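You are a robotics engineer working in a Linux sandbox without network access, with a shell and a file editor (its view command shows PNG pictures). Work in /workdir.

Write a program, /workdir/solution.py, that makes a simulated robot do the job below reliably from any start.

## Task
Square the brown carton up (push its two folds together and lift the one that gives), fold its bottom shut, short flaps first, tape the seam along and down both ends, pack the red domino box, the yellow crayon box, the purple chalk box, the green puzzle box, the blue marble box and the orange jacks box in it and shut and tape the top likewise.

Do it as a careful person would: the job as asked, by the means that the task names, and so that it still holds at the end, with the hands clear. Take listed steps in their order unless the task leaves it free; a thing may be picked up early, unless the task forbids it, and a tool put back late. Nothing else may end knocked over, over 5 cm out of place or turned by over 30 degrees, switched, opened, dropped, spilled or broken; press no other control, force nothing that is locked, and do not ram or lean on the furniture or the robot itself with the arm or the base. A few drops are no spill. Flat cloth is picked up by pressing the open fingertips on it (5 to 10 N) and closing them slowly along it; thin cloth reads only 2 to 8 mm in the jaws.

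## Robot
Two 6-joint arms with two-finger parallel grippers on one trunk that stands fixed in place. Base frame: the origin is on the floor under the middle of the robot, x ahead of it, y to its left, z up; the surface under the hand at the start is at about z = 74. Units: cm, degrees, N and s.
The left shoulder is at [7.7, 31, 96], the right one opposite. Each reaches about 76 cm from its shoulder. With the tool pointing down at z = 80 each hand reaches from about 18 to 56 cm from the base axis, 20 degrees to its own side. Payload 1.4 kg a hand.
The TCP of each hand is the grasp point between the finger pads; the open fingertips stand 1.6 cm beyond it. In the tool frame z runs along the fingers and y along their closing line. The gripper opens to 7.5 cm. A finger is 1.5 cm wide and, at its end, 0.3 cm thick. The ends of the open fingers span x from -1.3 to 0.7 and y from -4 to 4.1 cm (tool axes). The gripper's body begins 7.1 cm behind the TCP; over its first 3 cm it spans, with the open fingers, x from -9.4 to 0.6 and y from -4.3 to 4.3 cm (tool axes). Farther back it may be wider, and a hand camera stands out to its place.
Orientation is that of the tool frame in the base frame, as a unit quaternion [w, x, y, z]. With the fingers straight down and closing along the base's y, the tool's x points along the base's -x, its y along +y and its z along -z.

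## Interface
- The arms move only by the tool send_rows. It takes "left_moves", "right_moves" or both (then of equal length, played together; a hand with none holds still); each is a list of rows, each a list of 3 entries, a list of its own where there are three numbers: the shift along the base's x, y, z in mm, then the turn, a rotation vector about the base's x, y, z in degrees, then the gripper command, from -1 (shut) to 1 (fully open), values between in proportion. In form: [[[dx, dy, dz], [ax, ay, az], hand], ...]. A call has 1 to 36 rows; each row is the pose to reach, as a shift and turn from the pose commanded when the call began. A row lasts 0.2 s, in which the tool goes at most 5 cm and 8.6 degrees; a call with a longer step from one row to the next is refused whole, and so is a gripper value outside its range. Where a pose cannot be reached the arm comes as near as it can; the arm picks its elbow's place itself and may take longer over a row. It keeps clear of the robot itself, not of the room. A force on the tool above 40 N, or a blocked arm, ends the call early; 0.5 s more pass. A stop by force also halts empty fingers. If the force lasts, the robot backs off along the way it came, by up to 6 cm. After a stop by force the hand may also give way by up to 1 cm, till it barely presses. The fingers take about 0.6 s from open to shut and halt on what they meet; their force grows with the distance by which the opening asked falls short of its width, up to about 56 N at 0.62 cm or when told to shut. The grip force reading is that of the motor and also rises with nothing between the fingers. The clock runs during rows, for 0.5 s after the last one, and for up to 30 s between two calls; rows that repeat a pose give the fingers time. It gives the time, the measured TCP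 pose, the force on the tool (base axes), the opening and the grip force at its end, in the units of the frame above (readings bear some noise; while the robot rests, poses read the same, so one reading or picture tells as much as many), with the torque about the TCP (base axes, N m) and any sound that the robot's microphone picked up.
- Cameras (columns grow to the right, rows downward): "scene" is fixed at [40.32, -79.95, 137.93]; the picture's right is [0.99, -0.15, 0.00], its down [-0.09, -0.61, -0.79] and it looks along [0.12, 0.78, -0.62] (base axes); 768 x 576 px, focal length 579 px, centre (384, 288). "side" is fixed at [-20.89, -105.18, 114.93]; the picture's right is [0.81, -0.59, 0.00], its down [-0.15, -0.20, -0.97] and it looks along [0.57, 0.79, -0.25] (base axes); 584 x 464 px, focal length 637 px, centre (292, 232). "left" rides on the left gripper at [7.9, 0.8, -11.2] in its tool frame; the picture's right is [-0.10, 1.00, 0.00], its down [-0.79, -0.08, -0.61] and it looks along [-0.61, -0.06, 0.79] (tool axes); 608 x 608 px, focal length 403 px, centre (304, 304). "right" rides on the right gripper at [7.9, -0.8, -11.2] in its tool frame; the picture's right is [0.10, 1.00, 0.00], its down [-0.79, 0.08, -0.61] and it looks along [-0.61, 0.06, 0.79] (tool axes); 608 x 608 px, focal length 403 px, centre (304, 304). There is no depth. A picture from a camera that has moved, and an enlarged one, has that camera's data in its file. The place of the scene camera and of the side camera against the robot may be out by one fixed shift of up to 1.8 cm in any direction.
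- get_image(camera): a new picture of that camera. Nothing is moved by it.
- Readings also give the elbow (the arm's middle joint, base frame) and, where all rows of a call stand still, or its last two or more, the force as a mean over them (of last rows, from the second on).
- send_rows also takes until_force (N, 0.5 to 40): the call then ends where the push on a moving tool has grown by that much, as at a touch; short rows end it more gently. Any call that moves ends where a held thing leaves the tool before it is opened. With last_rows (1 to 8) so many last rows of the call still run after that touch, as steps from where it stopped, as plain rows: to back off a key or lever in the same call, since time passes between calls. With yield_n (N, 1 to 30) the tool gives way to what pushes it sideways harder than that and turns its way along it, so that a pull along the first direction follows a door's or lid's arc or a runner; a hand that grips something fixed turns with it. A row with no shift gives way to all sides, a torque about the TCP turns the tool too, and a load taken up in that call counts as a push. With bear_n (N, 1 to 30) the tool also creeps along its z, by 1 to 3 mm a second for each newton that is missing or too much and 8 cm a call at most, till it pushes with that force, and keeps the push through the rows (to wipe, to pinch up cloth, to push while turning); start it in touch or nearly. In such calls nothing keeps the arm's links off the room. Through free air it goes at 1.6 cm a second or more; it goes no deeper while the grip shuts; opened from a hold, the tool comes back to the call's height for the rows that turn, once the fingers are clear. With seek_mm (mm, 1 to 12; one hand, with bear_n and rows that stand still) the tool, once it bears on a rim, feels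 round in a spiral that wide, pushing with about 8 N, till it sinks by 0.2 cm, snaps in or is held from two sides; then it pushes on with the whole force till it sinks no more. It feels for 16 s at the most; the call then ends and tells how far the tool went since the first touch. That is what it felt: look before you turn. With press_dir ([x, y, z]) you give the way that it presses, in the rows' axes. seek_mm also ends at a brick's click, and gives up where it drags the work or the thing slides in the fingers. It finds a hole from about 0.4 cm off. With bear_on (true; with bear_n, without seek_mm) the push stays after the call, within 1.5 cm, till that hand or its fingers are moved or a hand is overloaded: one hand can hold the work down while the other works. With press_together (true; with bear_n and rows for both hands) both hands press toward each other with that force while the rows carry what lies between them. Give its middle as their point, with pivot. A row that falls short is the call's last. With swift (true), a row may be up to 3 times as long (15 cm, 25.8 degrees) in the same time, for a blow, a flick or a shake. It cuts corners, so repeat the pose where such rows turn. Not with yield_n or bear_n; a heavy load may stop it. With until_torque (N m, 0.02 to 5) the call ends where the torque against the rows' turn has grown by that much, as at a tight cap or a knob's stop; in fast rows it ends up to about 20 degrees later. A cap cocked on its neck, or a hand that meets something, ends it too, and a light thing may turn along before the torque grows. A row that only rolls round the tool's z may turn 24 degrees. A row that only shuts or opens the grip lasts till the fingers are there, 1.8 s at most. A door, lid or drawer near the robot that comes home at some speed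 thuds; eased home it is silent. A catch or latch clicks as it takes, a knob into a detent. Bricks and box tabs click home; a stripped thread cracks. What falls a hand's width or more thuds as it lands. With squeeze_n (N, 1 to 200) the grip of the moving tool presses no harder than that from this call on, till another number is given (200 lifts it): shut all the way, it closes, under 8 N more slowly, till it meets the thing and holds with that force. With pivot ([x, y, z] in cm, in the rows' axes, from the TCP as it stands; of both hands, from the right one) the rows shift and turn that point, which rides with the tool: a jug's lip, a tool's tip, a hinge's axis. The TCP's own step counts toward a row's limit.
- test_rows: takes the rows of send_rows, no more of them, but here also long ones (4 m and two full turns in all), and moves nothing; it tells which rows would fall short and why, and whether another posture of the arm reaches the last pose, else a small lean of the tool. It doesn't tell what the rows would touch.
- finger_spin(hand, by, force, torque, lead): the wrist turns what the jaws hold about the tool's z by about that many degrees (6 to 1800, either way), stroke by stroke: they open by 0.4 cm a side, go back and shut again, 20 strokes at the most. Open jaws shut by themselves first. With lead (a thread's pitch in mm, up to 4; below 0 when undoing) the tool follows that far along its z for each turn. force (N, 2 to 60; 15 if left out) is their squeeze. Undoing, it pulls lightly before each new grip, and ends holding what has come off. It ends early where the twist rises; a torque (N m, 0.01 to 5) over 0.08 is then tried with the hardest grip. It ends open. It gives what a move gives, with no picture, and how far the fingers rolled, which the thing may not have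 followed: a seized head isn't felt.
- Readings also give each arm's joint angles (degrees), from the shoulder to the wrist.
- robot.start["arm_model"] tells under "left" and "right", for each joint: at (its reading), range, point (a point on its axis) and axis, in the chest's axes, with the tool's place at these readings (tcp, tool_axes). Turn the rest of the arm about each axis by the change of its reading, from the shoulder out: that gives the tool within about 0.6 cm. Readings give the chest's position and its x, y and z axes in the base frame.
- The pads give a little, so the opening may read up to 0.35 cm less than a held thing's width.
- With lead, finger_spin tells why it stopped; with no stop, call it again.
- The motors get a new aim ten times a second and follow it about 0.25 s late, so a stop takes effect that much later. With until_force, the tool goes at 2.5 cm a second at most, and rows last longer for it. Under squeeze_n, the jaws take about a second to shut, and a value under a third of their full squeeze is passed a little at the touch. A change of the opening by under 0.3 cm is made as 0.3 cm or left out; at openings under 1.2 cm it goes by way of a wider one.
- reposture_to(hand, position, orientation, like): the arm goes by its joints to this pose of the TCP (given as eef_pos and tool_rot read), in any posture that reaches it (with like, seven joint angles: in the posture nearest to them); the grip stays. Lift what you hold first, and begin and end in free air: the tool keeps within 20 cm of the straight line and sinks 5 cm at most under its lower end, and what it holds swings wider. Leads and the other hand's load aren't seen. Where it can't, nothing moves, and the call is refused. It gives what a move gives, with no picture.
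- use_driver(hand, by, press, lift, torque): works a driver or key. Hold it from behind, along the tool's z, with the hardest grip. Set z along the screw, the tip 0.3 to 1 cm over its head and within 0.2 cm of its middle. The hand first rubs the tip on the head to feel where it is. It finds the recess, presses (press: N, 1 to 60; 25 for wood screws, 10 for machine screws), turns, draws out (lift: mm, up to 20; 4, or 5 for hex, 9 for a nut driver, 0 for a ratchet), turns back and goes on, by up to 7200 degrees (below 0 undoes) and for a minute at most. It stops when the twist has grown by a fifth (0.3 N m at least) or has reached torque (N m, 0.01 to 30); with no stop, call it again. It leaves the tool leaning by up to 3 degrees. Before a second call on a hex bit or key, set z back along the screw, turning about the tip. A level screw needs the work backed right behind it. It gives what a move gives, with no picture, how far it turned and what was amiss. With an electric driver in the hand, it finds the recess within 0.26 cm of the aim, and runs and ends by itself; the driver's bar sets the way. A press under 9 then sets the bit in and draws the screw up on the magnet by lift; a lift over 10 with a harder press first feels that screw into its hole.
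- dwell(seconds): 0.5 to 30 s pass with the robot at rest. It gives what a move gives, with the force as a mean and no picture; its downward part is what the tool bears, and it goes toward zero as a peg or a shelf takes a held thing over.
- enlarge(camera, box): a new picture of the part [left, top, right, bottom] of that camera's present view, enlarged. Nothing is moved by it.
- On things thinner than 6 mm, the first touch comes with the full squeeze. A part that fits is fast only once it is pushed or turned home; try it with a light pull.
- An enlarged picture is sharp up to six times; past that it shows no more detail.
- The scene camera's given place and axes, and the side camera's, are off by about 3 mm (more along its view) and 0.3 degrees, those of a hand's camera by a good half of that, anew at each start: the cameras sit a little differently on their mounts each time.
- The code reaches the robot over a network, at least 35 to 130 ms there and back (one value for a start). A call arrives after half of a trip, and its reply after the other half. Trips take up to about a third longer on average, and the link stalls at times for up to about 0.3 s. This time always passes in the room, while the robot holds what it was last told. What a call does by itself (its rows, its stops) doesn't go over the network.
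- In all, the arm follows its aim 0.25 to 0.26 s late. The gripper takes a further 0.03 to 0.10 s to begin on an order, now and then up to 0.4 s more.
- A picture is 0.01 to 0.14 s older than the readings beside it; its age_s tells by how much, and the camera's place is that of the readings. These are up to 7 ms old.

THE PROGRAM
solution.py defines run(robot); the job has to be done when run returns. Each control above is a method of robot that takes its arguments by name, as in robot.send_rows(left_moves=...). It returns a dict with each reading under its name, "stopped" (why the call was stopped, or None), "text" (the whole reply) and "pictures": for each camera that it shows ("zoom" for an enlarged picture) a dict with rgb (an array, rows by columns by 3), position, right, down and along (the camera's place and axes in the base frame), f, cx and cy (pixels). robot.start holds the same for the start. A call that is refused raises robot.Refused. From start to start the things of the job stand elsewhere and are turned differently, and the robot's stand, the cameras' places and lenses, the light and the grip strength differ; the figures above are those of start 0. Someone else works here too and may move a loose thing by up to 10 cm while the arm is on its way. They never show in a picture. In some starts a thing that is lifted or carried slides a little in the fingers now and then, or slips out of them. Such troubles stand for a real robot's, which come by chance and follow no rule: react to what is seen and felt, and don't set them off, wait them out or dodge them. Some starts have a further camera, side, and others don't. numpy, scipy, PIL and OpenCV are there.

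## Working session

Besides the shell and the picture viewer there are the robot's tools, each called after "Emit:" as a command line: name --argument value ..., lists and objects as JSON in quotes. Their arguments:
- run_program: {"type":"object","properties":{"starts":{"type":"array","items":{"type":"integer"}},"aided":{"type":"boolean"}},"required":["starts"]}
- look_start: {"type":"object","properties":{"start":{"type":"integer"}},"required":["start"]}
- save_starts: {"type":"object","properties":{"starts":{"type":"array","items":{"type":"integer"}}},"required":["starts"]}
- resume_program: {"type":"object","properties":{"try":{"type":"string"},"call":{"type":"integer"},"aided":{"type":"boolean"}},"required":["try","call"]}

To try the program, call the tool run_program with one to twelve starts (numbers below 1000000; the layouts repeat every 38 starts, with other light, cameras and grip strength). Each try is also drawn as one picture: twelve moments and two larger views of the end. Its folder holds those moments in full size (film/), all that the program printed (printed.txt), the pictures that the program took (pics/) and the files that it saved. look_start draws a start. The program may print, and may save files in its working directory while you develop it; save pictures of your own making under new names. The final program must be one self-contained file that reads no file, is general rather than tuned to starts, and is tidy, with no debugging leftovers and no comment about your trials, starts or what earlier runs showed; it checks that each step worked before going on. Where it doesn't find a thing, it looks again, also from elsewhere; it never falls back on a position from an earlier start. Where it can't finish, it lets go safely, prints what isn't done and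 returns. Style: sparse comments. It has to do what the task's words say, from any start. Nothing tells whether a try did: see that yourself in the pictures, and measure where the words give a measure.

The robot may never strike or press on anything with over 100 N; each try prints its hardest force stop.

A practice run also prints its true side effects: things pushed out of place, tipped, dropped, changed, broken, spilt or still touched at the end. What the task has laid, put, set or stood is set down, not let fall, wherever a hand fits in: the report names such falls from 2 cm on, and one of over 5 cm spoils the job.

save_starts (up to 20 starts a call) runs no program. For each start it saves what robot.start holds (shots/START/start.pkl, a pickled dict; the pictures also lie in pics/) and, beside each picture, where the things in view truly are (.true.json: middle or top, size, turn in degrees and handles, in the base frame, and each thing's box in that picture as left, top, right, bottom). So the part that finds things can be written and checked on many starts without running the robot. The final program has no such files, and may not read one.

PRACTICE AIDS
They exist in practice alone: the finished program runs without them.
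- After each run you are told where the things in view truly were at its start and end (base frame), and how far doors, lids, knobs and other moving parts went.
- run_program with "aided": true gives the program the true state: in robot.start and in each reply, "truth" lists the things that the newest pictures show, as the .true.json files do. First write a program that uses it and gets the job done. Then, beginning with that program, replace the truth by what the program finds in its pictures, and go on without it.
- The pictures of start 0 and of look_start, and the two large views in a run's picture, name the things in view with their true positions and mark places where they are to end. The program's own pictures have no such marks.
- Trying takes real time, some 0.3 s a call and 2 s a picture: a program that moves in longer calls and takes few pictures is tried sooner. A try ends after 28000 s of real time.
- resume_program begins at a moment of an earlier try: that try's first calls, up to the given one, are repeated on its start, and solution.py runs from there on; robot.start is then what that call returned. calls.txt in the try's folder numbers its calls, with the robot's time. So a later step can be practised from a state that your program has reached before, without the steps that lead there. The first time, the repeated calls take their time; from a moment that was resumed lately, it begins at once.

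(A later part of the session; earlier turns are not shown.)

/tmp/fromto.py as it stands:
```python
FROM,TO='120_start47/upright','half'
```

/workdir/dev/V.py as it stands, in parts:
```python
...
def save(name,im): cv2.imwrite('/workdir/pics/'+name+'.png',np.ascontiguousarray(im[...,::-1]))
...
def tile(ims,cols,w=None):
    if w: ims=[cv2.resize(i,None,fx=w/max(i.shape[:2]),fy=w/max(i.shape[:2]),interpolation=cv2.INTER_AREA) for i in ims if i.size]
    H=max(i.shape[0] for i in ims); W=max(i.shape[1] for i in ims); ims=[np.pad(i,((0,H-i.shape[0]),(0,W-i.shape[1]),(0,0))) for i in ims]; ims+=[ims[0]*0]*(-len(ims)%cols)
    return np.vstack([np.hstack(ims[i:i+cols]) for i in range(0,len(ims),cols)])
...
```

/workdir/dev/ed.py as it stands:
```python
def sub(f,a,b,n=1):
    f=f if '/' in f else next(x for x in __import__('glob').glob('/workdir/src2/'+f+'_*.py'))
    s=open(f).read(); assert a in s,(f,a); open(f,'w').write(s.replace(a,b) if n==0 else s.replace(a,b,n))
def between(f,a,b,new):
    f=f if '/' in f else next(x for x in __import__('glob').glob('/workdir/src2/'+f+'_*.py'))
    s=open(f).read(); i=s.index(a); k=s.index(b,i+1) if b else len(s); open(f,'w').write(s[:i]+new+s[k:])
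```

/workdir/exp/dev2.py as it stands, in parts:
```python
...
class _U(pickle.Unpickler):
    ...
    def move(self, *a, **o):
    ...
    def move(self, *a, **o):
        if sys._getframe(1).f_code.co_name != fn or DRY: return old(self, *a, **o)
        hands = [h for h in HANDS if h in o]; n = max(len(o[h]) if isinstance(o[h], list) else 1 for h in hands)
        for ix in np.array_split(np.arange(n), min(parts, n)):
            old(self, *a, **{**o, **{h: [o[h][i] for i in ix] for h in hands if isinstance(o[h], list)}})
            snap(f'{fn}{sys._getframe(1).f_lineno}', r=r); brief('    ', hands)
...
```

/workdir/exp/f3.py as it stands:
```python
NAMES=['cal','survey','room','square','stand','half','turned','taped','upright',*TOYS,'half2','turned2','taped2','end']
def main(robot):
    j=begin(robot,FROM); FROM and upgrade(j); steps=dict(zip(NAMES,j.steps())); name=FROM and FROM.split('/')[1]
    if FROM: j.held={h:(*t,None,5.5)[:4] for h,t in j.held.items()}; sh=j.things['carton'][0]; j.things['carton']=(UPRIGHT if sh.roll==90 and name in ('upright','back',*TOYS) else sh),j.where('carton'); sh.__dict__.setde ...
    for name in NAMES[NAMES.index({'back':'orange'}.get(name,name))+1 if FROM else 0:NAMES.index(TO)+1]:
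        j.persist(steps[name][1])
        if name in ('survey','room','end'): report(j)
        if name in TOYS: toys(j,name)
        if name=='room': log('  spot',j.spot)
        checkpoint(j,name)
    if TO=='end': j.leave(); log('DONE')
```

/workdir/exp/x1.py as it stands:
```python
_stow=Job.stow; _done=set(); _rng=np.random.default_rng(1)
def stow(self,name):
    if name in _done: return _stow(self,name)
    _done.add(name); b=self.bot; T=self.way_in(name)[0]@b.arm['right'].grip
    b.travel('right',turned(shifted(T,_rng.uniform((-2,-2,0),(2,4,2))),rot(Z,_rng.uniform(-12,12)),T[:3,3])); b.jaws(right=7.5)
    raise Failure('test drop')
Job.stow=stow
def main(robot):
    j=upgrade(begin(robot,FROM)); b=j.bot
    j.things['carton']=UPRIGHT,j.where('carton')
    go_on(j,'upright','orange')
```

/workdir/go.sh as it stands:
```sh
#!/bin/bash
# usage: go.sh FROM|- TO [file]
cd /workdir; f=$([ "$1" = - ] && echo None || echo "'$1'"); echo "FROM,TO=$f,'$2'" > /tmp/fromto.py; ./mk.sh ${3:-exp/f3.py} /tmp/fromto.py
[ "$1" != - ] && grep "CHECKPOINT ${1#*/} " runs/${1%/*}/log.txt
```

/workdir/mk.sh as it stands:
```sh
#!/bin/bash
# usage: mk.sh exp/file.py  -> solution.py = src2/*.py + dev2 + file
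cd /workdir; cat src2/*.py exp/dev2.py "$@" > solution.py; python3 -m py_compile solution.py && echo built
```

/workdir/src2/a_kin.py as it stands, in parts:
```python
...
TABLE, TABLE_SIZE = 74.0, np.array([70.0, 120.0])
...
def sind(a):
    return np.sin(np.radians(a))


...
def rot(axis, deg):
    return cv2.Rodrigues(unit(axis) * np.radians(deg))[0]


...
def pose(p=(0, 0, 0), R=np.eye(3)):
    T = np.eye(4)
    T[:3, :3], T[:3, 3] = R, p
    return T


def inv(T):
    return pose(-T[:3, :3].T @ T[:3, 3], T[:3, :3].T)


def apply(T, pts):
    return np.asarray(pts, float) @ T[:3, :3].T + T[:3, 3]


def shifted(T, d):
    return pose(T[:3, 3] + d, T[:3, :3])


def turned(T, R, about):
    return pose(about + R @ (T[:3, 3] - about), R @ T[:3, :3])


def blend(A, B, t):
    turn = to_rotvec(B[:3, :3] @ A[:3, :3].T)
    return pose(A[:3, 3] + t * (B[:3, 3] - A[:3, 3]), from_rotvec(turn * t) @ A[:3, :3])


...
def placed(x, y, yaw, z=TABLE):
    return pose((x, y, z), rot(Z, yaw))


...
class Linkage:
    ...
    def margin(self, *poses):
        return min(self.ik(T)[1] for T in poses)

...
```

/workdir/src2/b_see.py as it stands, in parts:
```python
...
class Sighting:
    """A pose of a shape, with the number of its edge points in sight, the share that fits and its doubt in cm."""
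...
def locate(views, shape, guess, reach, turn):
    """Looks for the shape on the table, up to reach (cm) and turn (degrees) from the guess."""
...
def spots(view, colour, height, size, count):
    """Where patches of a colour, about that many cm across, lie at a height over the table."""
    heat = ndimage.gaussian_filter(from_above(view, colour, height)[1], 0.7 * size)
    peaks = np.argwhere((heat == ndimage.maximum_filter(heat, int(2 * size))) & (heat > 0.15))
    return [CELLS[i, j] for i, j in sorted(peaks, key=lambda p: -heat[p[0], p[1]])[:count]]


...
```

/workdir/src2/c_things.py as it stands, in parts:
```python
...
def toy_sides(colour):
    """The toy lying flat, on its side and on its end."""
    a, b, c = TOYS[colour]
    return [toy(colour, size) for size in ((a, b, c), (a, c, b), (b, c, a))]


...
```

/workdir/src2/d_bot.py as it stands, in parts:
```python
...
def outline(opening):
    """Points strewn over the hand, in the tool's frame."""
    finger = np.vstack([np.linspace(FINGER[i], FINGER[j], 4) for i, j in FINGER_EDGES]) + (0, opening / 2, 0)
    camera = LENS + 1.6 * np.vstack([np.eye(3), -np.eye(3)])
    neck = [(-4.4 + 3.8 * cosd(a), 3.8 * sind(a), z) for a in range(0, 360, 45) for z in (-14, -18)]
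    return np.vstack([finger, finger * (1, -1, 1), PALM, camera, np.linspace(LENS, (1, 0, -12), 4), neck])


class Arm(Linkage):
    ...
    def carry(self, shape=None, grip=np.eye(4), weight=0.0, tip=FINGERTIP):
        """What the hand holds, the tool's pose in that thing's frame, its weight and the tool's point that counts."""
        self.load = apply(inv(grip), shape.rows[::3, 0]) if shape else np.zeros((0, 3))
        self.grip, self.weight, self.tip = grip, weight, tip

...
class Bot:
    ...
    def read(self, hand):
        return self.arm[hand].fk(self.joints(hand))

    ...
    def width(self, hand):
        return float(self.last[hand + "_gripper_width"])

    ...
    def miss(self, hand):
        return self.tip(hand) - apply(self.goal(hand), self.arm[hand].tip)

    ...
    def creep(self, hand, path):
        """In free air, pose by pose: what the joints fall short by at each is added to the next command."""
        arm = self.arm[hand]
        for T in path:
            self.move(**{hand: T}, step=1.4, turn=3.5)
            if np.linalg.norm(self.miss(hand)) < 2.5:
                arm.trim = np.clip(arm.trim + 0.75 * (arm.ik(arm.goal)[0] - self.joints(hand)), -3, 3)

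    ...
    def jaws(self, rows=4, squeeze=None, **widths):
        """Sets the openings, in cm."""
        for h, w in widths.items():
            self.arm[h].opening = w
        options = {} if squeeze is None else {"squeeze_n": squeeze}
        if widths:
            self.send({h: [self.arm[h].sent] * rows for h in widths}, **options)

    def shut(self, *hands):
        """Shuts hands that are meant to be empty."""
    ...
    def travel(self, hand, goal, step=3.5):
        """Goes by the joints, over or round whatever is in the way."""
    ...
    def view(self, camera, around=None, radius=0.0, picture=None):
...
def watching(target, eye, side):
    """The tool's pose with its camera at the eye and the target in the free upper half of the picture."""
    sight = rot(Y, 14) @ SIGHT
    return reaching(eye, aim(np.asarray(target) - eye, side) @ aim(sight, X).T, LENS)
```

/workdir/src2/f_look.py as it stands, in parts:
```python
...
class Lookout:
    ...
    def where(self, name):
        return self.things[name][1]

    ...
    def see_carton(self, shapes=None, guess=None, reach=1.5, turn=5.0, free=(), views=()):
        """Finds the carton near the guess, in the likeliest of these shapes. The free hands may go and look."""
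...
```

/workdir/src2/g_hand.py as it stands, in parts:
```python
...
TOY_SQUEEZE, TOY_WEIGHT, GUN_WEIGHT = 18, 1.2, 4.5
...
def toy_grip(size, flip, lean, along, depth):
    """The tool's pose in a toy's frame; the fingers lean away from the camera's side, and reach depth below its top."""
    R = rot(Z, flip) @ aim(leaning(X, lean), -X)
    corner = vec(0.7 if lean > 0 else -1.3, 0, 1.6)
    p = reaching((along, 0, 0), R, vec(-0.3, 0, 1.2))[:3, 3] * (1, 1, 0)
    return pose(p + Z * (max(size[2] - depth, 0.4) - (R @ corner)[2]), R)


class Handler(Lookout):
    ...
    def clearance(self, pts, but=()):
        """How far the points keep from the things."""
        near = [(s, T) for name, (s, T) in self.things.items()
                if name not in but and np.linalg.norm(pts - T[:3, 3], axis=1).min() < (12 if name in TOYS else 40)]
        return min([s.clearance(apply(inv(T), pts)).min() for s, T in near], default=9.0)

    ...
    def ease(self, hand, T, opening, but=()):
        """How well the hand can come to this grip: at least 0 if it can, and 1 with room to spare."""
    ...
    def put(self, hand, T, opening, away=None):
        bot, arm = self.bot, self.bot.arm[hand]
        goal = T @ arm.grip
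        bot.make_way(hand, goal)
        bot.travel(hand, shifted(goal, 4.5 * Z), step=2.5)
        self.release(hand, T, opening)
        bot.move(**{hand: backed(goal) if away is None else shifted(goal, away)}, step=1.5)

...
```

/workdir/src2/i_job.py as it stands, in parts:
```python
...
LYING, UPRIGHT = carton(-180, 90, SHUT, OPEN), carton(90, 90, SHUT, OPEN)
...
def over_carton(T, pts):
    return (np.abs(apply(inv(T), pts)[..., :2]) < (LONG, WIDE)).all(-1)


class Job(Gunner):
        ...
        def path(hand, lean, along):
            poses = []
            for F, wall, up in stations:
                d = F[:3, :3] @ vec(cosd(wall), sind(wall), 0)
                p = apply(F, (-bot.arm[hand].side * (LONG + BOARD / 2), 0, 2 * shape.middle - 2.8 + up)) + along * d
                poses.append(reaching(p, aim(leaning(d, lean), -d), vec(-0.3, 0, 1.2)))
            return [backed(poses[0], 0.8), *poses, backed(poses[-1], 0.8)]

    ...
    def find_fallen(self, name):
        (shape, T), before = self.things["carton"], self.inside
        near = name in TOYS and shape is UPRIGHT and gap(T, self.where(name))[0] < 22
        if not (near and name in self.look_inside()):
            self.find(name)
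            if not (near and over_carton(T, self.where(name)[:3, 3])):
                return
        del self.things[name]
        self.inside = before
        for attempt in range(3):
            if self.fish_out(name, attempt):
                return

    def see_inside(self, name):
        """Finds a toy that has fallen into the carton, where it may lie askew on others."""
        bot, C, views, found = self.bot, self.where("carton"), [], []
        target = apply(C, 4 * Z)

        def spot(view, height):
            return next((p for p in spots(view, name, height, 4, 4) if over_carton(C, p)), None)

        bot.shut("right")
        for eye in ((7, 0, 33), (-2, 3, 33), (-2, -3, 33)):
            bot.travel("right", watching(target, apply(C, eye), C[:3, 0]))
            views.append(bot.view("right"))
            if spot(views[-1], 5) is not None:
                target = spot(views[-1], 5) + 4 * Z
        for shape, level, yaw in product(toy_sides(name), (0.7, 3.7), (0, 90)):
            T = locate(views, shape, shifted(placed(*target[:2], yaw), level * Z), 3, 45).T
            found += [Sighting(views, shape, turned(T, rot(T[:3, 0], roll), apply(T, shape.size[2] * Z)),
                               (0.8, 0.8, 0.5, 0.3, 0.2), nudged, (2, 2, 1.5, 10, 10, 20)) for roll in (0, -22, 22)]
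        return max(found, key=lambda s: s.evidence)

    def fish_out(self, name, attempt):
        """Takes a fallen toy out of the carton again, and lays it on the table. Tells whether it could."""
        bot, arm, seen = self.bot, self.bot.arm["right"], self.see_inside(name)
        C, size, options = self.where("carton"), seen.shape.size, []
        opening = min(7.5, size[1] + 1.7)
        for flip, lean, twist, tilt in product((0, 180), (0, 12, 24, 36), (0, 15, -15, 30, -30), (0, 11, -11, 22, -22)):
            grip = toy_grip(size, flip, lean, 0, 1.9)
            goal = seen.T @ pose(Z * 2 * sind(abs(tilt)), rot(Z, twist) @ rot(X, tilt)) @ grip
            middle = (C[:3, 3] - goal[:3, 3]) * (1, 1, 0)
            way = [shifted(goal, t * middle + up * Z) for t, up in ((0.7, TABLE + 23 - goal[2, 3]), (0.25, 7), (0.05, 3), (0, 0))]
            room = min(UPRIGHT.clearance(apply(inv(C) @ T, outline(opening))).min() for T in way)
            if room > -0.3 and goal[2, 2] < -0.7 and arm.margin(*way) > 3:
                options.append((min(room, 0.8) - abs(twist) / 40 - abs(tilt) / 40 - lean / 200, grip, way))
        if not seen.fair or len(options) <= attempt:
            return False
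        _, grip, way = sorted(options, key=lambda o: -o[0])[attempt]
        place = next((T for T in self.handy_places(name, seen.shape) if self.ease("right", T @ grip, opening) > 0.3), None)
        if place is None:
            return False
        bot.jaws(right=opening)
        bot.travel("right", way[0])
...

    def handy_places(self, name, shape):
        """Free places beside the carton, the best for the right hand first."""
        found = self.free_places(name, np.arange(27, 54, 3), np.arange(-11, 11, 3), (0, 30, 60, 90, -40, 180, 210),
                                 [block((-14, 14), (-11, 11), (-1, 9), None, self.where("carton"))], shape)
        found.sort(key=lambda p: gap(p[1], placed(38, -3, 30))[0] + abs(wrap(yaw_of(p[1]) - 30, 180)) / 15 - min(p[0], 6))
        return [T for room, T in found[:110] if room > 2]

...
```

```bash
cd /workdir; grep -v "  see " runs/123_start47/log.txt | cut -c1-170
```

```text
  !! FAIL pack:2567>stow:2859 test drop
  inside red (10, 4.8, 3.4) 116 sh0.96 sc0.10 True [-5.61 -0.36  2.57] tilt 1 (array([ 0.6, -0.2,  0.2]), 0, 0, 0)
  TOY red [-4.9  2.6  2.4] -1 0
CHECKPOINT red call 765 t 1177.2 real 977
  !! FAIL pack:2567>stow:2859 test drop
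  inside yellow (9.2, 2.2, 5.2) 162 sh0.99 sc0.19 True [-2.35 -5.08  3.31] tilt 3 (array([ 0.5, -0.3,  0.1]), 0, 90, 0)
  inside yellow (9.2, 5.2, 2.2) 180 sh0.91 sc0.33 True [-2.46 -6.66  1.84] tilt 8 (array([ 0.5, -0.2,  0.1]), 0, 4, 0)
  inside yellow (9.2, 5.2, 2.2) 143 sh0.64 sc-0.13 True [-2.5  -4.33  5.41] tilt 28 (array([ 4.6, -0.2,  3.7]), -68, 3, 0)
  TOY yellow [-2.3 -4.1  1.7] 7 3
CHECKPOINT yellow call 854 t 1348.5 real 1122
  !! FAIL pack:2567>stow:2859 test drop
  inside purple (8.5, 4.5, 2.6) 170 sh0.99 sc0.88 True [5.95 1.19 2.88] tilt 14 (array([ 0.6, -0.3, -0.1]), 0, 14, 0)
  found purple  (42.3,4.7,32) ([41.5, 4.8, 75.3], -149.0, 0)
  TOY purple [ 4.6 -3.5  3.2] 2 17
CHECKPOINT purple call 1004 t 1623.8 real 1328
  found green  (69.3,22.1,54) ([68.4, 21.9, 75.8], 53.0, 0)
  !! FAIL take:1324>plan:1381 the green has moved
  !! FAIL pack:2567>stow:2859 test drop
  inside green (7.5, 5.5, 3.6) 144 sh0.95 sc0.09 True [-1.93 -1.33  3.99] tilt 14 (array([ 0.7, -0.1, -0.6]), 1, 3, 0)
  inside green (7.5, 5.5, 3.6) 161 sh0.94 sc0.39 True [-1.99 -2.05  4.16] tilt 14 (array([ 0.6, -0.5, -0.4]), 2, 14, 0)
  TOY green [4.4 3.9 2.5] 1 0
CHECKPOINT green call 1172 t 1928.4 real 1591
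  !! FAIL pack:2567>stow:2859 test drop
  inside blue (7, 5, 3.6) 160 sh0.92 sc0.01 True [-1.5  -1.3   5.44] tilt 12 (array([-0.5, -1.4,  0.1]), -86, 8, 0)
  inside blue (7, 5, 3.6) 140 sh0.96 sc0.41 True [-3.25  0.11  4.71] tilt 9 (array([ 0.7,  0.1, -0.5]), -1, 8, 0)
  TOY blue [-0.9 -3.7  5.9] 6 23
CHECKPOINT blue call 1322 t 2213.1 real 1834
  !! FAIL pack:2567>stow:2859 test drop
  inside orange (6.2, 3.0, 4.4) 132 sh0.94 sc0.96 True [-0.93  4.75  6.53] tilt 3 (array([0.7, 0. , 0.1]), 0, 90, 0)
  inside orange (4.4, 3.0, 6.2) 177 sh0.84 sc0.53 True [-0.55  6.48  5.82] tilt 5 (array([ 0.7, -0.8, -0.5]), 2, 90, 0)
  inside orange (4.4, 3.0, 6.2) 181 sh0.57 sc0.31 True [-0.89  8.55  8.02] tilt 23 (array([-0.2, -0.7,  1.7]), -33, 90, 0)
  TOY orange [-1.5  5.3  6.3] 0 90
CHECKPOINT orange call 1429 t 2434.1 real 2022
```

```bash
cd /workdir; awk '$1>=805 && $1<=854' runs/123_start47/trace.txt | grep -v "see_inside\|shut" | cut -c1-120; awk '$1>=1385' runs/123_start47/trace.txt | grep -v "see_inside\|shut"| cut -c1-120;  python3 - <<'EOF'
import sys,glob; sys.path.insert(0,'/workdir/dev')
from V import *
fs=sorted(glob.glob('/workdir/runs/123_start47/s*see_inside_right.png'))
save('a',tile([cv2.imread(fs[i])[:450,80:530,::-1] for i in (3,6,9,27,30,33)],3,330))
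EOF
```

```text
805 find_fallen:2476>fish_out:2521 r [ 35.7 -24.1  79.8] e[0.2 0.  1.8] r0 w3.9
806 fish_out:2522>jaws:864 r [ 35.6 -23.8  77.7] e[ 0.1  0.3 -0.3] r1 w0.0
807 fish_out:2527>jaws:864 r [ 35.5 -23.9  77.7] e[ 0.1  0.2 -0.3] r1 w3.9
808 find_fallen:2476>fish_out:2528 r [ 38.9 -25.5  95.5] e[-0.1 -0.   0.1] r0 w3.9
819 fish_out:2518>jaws:864 r [ 35.4 -23.9  92. ] e[-0.1 -0.2 -0.1] r1 w6.91
820 fish_out:2519>travel:933 r [ 38.7 -25.3  95.5] e[ 0.1 -0.   0.1] r0 w6.91
821 find_fallen:2476>fish_out:2520 r [ 37.1 -24.9  88.7] e[ 0.  -0.1 -0. ] r0 w6.91
822 find_fallen:2476>fish_out:2520 r [ 35.5 -24.3  82.1] e[-0.  0. -0.] r0 w6.91
823 find_fallen:2476>fish_out:2520 r [ 34.2 -23.9  78.2] e[-0.   0.   0.1] r0 w6.91
824 find_fallen:2476>fish_out:2521 r [ 34.3 -24.1  77.8] e[ 0.4 -0.3  2.6] r2 w6.82
825 fish_out:2522>jaws:864 r [ 37.2 -24.1  77.8] e[ 3.2 -0.3  2.7] r8 w0.64
826 fish_out:2527>jaws:864 r [ 35.3 -24.3  77.7] e[ 1.4 -0.4  2.6] r5 w6.82
827 find_fallen:2476>fish_out:2528 r [ 38.5 -25.2  95.3] e[-0.   0.1 -0.1] r0 w6.88
838 fish_out:2518>jaws:864 r [ 39.2 -23.   91.8] e[ 0.   0.1 -0.2] r0 w6.91
839 fish_out:2519>travel:933 r [ 39.2 -25.4  95.3] e[ 0.  -0.1 -0.1] r0 w6.91
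840 find_fallen:2476>fish_out:2520 r [ 38.2 -24.7  90.9] e[-0.   0.  -0.2] r0 w6.91
841 find_fallen:2476>fish_out:2520 r [ 37.1 -24.2  86.7] e[-0.1 -0.   0. ] r0 w6.91
842 find_fallen:2476>fish_out:2520 r [ 39.  -24.1  84.5] e[ 2.7 -0.4  1.8] r7 w6.94
843 find_fallen:2476>fish_out:2521 r [ 40.5 -23.9  82.1] e[ 4.5 -0.3  2.4] r10 w6.94
844 fish_out:2522>jaws:864 r [ 35.9 -23.5  79.4] e[-0.2  0.1 -0.3] r1 w0.0
845 fish_out:2527>jaws:864 r [ 35.9 -23.4  79.4] e[-0.2  0.1 -0.3] r1 w6.91
846 find_fallen:2476>fish_out:2528 r [ 39.  -25.3  95.4] e[-0.2  0.   0. ] r0 w6.91
847 stand_back:960>travel:933 r [ 29.1 -15.9 100.8] e[ 0.  -0.1  0.1] r0 w6.91
849 glance:1133>travel:933 l [ 42.1   3.7 100.8] e[-0.3 -0.   0. ] r0 w7.04
852 glance:1133>travel:933 r [ 24.3 -27.9  98. ] e[-0.  -0.   0.1] r1 w6.91
1394 fish_out:2518>jaws:864 r [ 41.8 -22.9  92.7] e[ 0.1 -0.  -0.2] r0 w4.7
1395 fish_out:2519>travel:933 r [ 41.9 -25.8  95.1] e[-0.1  0.2 -0.3] r1 w4.7
1396 find_fallen:2476>fish_out:2520 r [ 43.4 -25.6  91.7] e[-0.   0.2  0. ] r0 w4.7
1397 find_fallen:2476>fish_out:2520 r [ 44.4 -25.6  88.4] e[-0.4 -0.   0.3] r1 w4.7
1398 find_fallen:2476>fish_out:2520 r [ 45.9 -25.4  84.1] e[-0.2  0.   0. ] r1 w4.7
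1399 find_fallen:2476>fish_out:2521 r [ 46.  -25.3  82.5] e[-0.5  0.1  1.5] r1 w4.67
1400 fish_out:2522>jaws:864 r [ 47.3 -25.2  82.6] e[0.9 0.2 1.5] r3 w0.0
1401 fish_out:2527>jaws:864 r [ 47.4 -25.   82.4] e[1.  0.3 1.3] r3 w4.7
1402 find_fallen:2476>fish_out:2528 r [ 42.4 -25.7  95. ] e[ 0.4  0.3 -0.4] r1 w4.74
1413 fish_out:2518>jaws:864 r [ 40.6 -21.8  92.6] e[0.  0.1 0. ] r0 w4.74
1414 fish_out:2519>travel:933 r [ 42.9 -25.8  95.4] e[-0.  -0.  -0.1] r0 w4.74
1415 find_fallen:2476>fish_out:2520 r [ 44.7 -25.6  93. ] e[-0.1  0.  -0.2] r1 w4.74
1416 find_fallen:2476>fish_out:2520 r [ 46.5 -25.4  91. ] e[-0.1  0.   0. ] r0 w4.74
1417 find_fallen:2476>fish_out:2520 r [ 48.2 -25.2  87.1] e[-0.   0.1  0.1] r0 w4.74
1418 find_fallen:2476>fish_out:2521 r [ 48.4 -25.1  84.5] e[-0.3  0.   0.5] r0 w4.74
1419 fish_out:2522>jaws:864 r [ 48.7 -25.2  84. ] e[ 0. -0. -0.] r0 w0.0
1420 fish_out:2527>jaws:864 r [ 48.6 -25.1  83.9] e[-0.1  0.  -0.1] r0 w4.67
1421 find_fallen:2476>fish_out:2528 r [ 43.  -25.8  95.5] e[ 0.1 -0.  -0. ] r1 w4.67
1422 stand_back:960>travel:933 r [ 29.  -16.  100.7] e[-0.  -0.2 -0. ] r0 w4.67
1424 glance:1133>travel:933 l [ 41.9   3.7 100.6] e[-0.2  0.2 -0.1] r1 w6.62
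1427 glance:1133>travel:933 r [ 23.8 -27.9  98. ] e[-0.   0.1  0. ] r1 w4.67
```

View /workdir/pics/a.png

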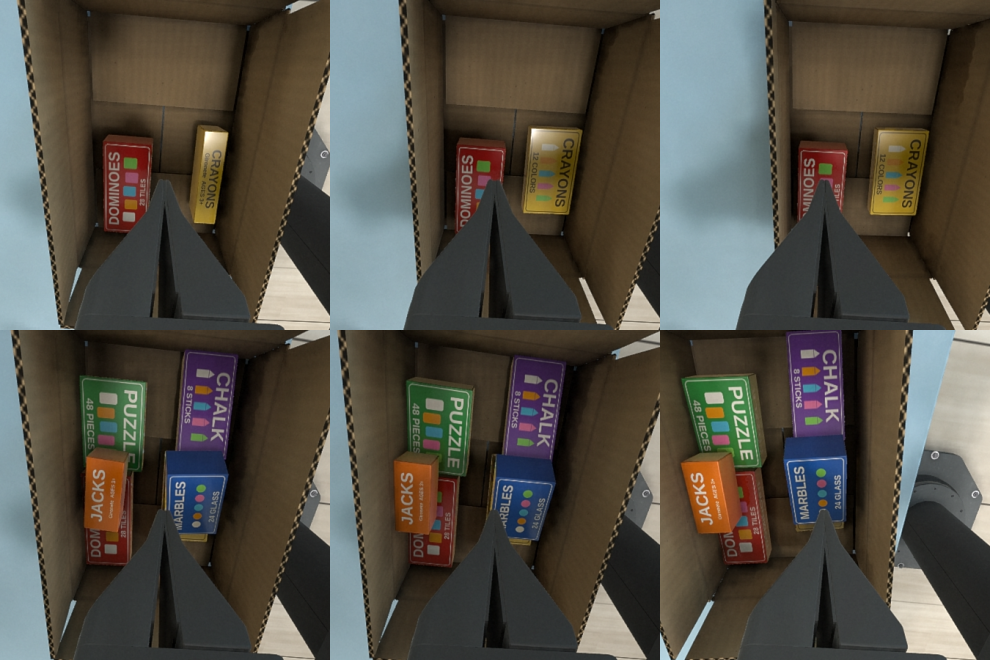

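```bash
cd /workdir; cat > /tmp/e.py <<'EOF'
exec(open('dev/ed.py').read())
between('i','    def see_inside','    def handy_places','''    def see_inside(self, name):
        """Finds a toy that has fallen into the carton, where it may lie askew on others."""
        bot, C, views, found = self.bot, self.where("carton"), [], []
        target = apply(C, 4 * Z)
        bot.shut("right")
        for eye in ((7, 0, 33), (-2, 3, 33), (-2, -3, 33)):
            bot.travel("right", watching(target, apply(C, eye), C[:3, 0]))
            views.append(bot.view("right"))
            self.see_carton(reach=3, turn=8, views=views)
            C = self.where("carton")
            target = next((p + 4 * Z for p in spots(views[-1], name, 5, 4, 4) if over_carton(C, p)), target)
        for shape, level, yaw in product(toy_sides(name), (0.7, 3.7), (0, 90)):
            T = locate(views, shape, shifted(placed(*target[:2], yaw), level * Z), 3, 45).T
            found += [Sighting(views, shape, turned(T, rot(T[:3, 0], roll), apply(T, shape.size[2] * Z)),
                               (0.8, 0.8, 0.5, 0.3, 0.2), nudged, (2, 2, 1.5, 10, 10, 20)) for roll in (0, -22, 22)]
        return max(found, key=lambda s: s.evidence)

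    def ways_to(self, shape, T):
        """Ways into the carton to a toy, the best first: their merit, the grip, the opening and the hand's poses."""
        C, found = self.where("carton"), []
        for flip, lean, twist, tilt, spare in product((0, 180), (0, 12, 24, 36), (0, 15, -15, 30, -30),
                                                      (0, 11, -11, 22, -22), (2.8, 1.7)):
            grip, opening = toy_grip(shape.size, flip, lean, 0, 2.0), min(7.5, shape.size[1] + spare)
            goal = T @ pose(Z * 2 * sind(abs(tilt)), rot(Z, twist) @ rot(X, tilt)) @ grip
            middle, top = (C[:3, 3] - goal[:3, 3]) * (1, 1, 0), TABLE + 23 - goal[2, 3]
            way = [shifted(goal, t * middle + up * Z) for t, up in ((0.7, top), (0.2, 7), (0, 3), (0, 0))]
            room = min(UPRIGHT.clearance(apply(inv(C) @ U, outline(opening))).min() for U in way)
            if room > -0.3 and goal[2, 2] < -0.7 and self.bot.arm["right"].margin(*way) > 3:
                cost = (abs(twist) + abs(tilt)) / 40 + lean / 200 - 0.5 * opening
                found.append((min(room, 0.6) - cost, grip, opening, way))
        return sorted(found, key=lambda f: -f[0])

    def fish_out(self, name, attempt):
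        """Takes a fallen toy out of the carton again, and lays it on the table. Tells whether it could."""
        bot, seen = self.bot, self.see_inside(name)
        options = ((grip, opening, way, T) for _, grip, opening, way in self.ways_to(seen.shape, seen.T)[attempt:attempt + 5]
                   for T in self.handy_places(name, seen.shape) if self.ease("right", T @ grip, opening) > 0.3)
        grip, opening, way, place = next(options, [None] * 4)
        if not seen.fair or way is None:
            return False
        bot.jaws(right=opening)
        bot.travel("right", way[0])
        bot.creep("right", [blend(way[0], way[1], 0.5), *way[1:3]])
        bot.move(right=way[3], step=0.6)
        if np.linalg.norm(bot.miss("right")) < 1.4:
            bot.jaws(right=0, squeeze=TOY_SQUEEZE, rows=7)
        if abs(bot.width("right") - seen.shape.size[1]) < 0.7:
            bot.arm["right"].carry(seen.shape, shifted(grip, max(bot.miss("right")[2], 0) * Z), TOY_WEIGHT)
            self.held["right"] = name, seen.shape, place, opening
        else:
            bot.jaws(right=opening)
        bot.move(right=way[2::-1], step=1.2)
        if "right" in self.held:
            self.put("right", place, opening)
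        return name in self.things

''')
sub('i','        for attempt in range(3):\n            if self.fish_out','        for attempt in range(4):\n            if self.fish_out')
EOF
python3 /tmp/e.py; sed -i 's/default_rng(1)/default_rng(2)/' exp/x1.py; ./go.sh 120_start47/upright half exp/x1.py
```

```text
built
CHECKPOINT upright call 629 t 940.1 real 800
```

Emit:
resume_program --try "120_start47" --call 629 --aided true

```text
start 47: the program ran to its end; ended at 1592 s after 414 calls; force stops 1, the hardest at 47 N; side effects: post chalk is still touched; post dominoes was dropped, not set down; post crayons was dropped, not set down; picture: runs/124_start47/film.png
truly, at the start (base frame, cm): brown carton middle [48.2, -12.2, 74.2], turned -53.0 degrees; red domino box middle [52.5, 27.1, 75.7], turned 47.0 degrees; brown carton inside top [45.0, -14.6, 81.8], turned -53.0 degrees; yellow crayon box middle [38.6, 11.5, 75.1], turned -11.0 degrees; purple chalk box middle [58.5, 10.4, 75.3], turned -74.0 degrees; green puzzle box middle [68.7, 21.5, 75.8], turned 58.0 degrees; blue marble box middle [46.6, 37.4, 75.8], turned -7.0 degrees; orange jacks box middle [68.9, 33.3, 75.5], turned 161.0 degrees; brown carton left bottom flap middle [39.7, -14.2, 74.8], turned to 0.0 degrees (shut 90.0, open 0.0); brown carton front bottom flap middle [41.5, -17.3, 74.2], turned to 0.0 degrees (shut 90.0, open 0.0); brown carton left wall middle [46.1, -9.4, 74.8], turned to 2.0 degrees (shut 90.0, open 0.0); brown carton left top flap middle [52.4, -4.6, 74.8], turned to 0.0 degrees (shut 90.0, open 0.0); pink gift tray middle [50.0, 67.8, 76.5], turned -90.0 degrees; brown carton front top flap middle [54.9, -7.1, 74.2], turned to 0.0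 degrees (shut 90.0, open 0.0); brown carton back bottom flap middle [50.6, -29.2, 75.1], turned to 0.0 degrees (shut 90.0, open 0.0); brown carton back wall middle [57.3, -24.1, 75.1], turned to 178.0 degrees (shut 90.0, open 0.0)
truly, at the end (base frame, cm): brown carton middle [31.4, -25.7, 78.7], turned 90.0 degrees; red domino box middle [38.0, -24.2, 76.3], turned 81.0 degrees; brown carton inside top [39.1, -25.8, 74.8], turned 90.0 degrees; yellow crayon box middle [39.7, -22.0, 79.2], turned 85.0 degrees; purple chalk box middle [38.5, -1.7, 78.2], turned -58.0 degrees; green puzzle box middle [68.7, 21.5, 75.8], turned 58.0 degrees; blue marble box middle [46.6, 37.4, 75.8], turned -7.0 degrees; orange jacks box middle [68.9, 33.3, 75.5], turned 161.0 degrees; brown carton right top flap middle [39.1, -14.5, 86.7], turned to -1.3 degrees (shut 90.0, open 0.0); brown carton right wall middle [39.1, -14.6, 78.7], turned to 90.0 degrees (shut 90.0, open 0.0); brown carton right bottom flap middle [39.1, -18.4, 74.5], turned to 89.8 degrees (shut 90.0, open 0.0); brown carton front top flap middle [31.3, -25.7, 87.1], turned to -1.4 degrees (shut 90.0, open 0.0); brown carton back top flap middle [46.4, -25.8, 87.1], turned to 5.1 degrees (shut 90.0, open 0.0); brown carton front bottom flap middle [35.2, -25.8, 74.2], turned to 90.1 degrees (shut 90.0, open 0.0); brown carton back wall middle [46.8, -25.8, 78.7], turned to 90.0 degrees (shut 90.0, open 0.0); brown carton back bottom flap middle [42.9, -25.8, 74.2], turned to 90.1 degrees (shut 90.0, open 0.0)
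truly, parts that move: brown carton left bottom flap turns from 90 (shut) to 0 (open) degrees: 0 at the start, 0 to 89.9 on the way, 89.8 at the end; brown carton front bottom flap turns from 90 (shut) to 0 (open) degrees: 0 at the start, 0 to 90.2 on the way, 90.1 at the end; brown carton left wall turns from 90 (shut) to 0 (open) degrees: 2 at the start, 2 to 90.1 on the way, 90 at the end; brown carton left top flap turns from 90 (shut) to 0 (open) degrees: 0 at the start, 0 to 0 on the way, -0 at the end; brown carton front top flap turns from 90 (shut) to 0 (open) degrees: 0 at the start, -2.2 to 0.6 on the way, -1.4 at the end; brown carton back bottom flap turns from 90 (shut) to 0 (open) degrees: 0 at the start, 0 to 90.2 on the way, 90.1 at the end; brown carton back wall turns from 90 (shut) to 0 (open) degrees: 178 at the start, 90 to 178 on the way, 90 at the end; brown carton right top flap turns from 90 (shut) to 0 (open) degrees: -0 at the start, -6.9 to -0 on the way, -1.3 at the end
```

```bash
cd /workdir; grep -v "  see " runs/124_start47/log.txt | cut -c1-170
```

```text
  !! FAIL pack:2569>stow:2861 test drop
  inside red (10, 4.8, 3.4) 159 sh0.93 sc0.27 True [-1.74 -0.84  2.36] tilt 10 (array([ 0.8, -0. ,  0.1]), 0, 3, 0)
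  !! STOP find_fallen:2476>fish_out:2521 stopped in row 5 (right hand): the force on the tool passed its limit at 47 N (the readings are from after the stop); the command
  !! FAIL find_fallen:2476>fish_out:2521 stopped in row 5 (right hand): the force on the tool passed its limit at 47 N (the readings are from
  TOY red [-1.8 -1.5  2.3] -9 3
CHECKPOINT red call 742 t 1115.3 real 140
  !! FAIL pack:2569>stow:2861 test drop
  inside yellow (5.2, 2.2, 9.2) 171 sh0.81 sc0.40 True [-1.1   0.43  7.19] tilt 2 (array([ 0.2, -3. ,  2. ]), 87, 3, 0)
  inside yellow (5.2, 2.2, 9.2) 172 sh0.83 sc0.30 True [-0.97  0.45  7.93] tilt 1 (array([ 0.2, -3.1,  2.7]), 87, 3, 0)
  inside yellow (5.2, 2.2, 9.2) 210 sh0.79 sc0.12 True [-0.81  0.49  5.22] tilt 2 (array([ 0.2, -3.2,  0. ]), 90, 3, 0)
  inside yellow (9.2, 5.2, 2.2) 105 sh1.00 sc0.74 True [-3.96  1.01  5.95] tilt 12 (array([ 0.6, -0.1,  0.7]), 0, 3, 0)
  TOY yellow [-4.1  0.3  5.2] -10 3
CHECKPOINT yellow call 897 t 1361.4 real 330
  !! FAIL pack:2569>stow:2861 test drop
  inside purple (4.5, 2.6, 8.5) 142 sh0.99 sc0.63 True [7.51 1.15 5.05] tilt 1 (array([ 0.6, -0.2,  0.1]), -89, 90, 0)
  !! FAIL drag:1470>send:744 right hand would fall short: row 10, 11, 12 (row 10: the arm would meet the other arm; short by 0.3 
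  !! FAIL drag:1470>send:744 right hand would fall short: row 11, 12 (row 11: the arm would meet the other arm; short by 1.0 cm a
  !! FAIL drag:1470>send:744 right hand would fall short: row 11, 12 (row 11: the arm would meet the other arm; short by 1.0 cm a
  !! FAIL drag:1470>send:744 right hand would fall short: row 11, 12 (row 11: the arm would meet the other arm; short by 0.9 cm a
ABORT Failure('right hand would fall short: row 11, 12 (row 11: the arm would meet the other arm; short by 0.9 cm and 0.0 degrees; no clear posture reaches the last pose 
  TRUE abort [31.4, -25.7, 78.7] yaw 90.0 tilt 90 wall 90.0 bbf=90 btf=5 fbf=90 rbf=90
```

```bash
cd /workdir && wc -l src2/*.py && cat go.sh && cat s.sh && ls runs | tail -15
```

```text
   213 src2/a_kin.py
   298 src2/b_see.py
    79 src2/c_things.py
   428 src2/d_bot.py
    78 src2/e_cal.py
   169 src2/f_look.py
   390 src2/g_hand.py
   227 src2/h_gun.py
   765 src2/i_job.py
  2647 total
#!/bin/bash
# usage: go.sh FROM|- TO [file]
cd /workdir; f=$([ "$1" = - ] && echo None || echo "'$1'"); echo "FROM,TO=$f,'$2'" > /tmp/fromto.py; ./mk.sh ${3:-exp/f3.py} /tmp/fromto.py
[ "$1" != - ] && grep "CHECKPOINT ${1#*/} " runs/${1%/*}/log.txt
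#!/bin/bash
# summary of runs: s.sh 083 084 ...
cd /workdir; for n in "${@:-$(ls runs | tail -1 | cut -c1-3)}"; do for d in runs/${n}_*; do echo "== $d: $(grep CHECKPOINT $d/log.txt | tail -1)"; awk '/CHECKPOINT/{c=$2; next} /!! (FAIL|REACH)|ABORT|DONE|TOY|  tape /{print "  [" c "]" substr($0,1,175)}' $d/log.txt | grep -v "${EX:-zzzz}"; done; done
118_start6
118_start70
119_start6
120_start40
120_start44
120_start45
120_start46
120_start47
120_start48
120_start49
120_start50
121_start45
122_start45
123_start47
124_start47
```

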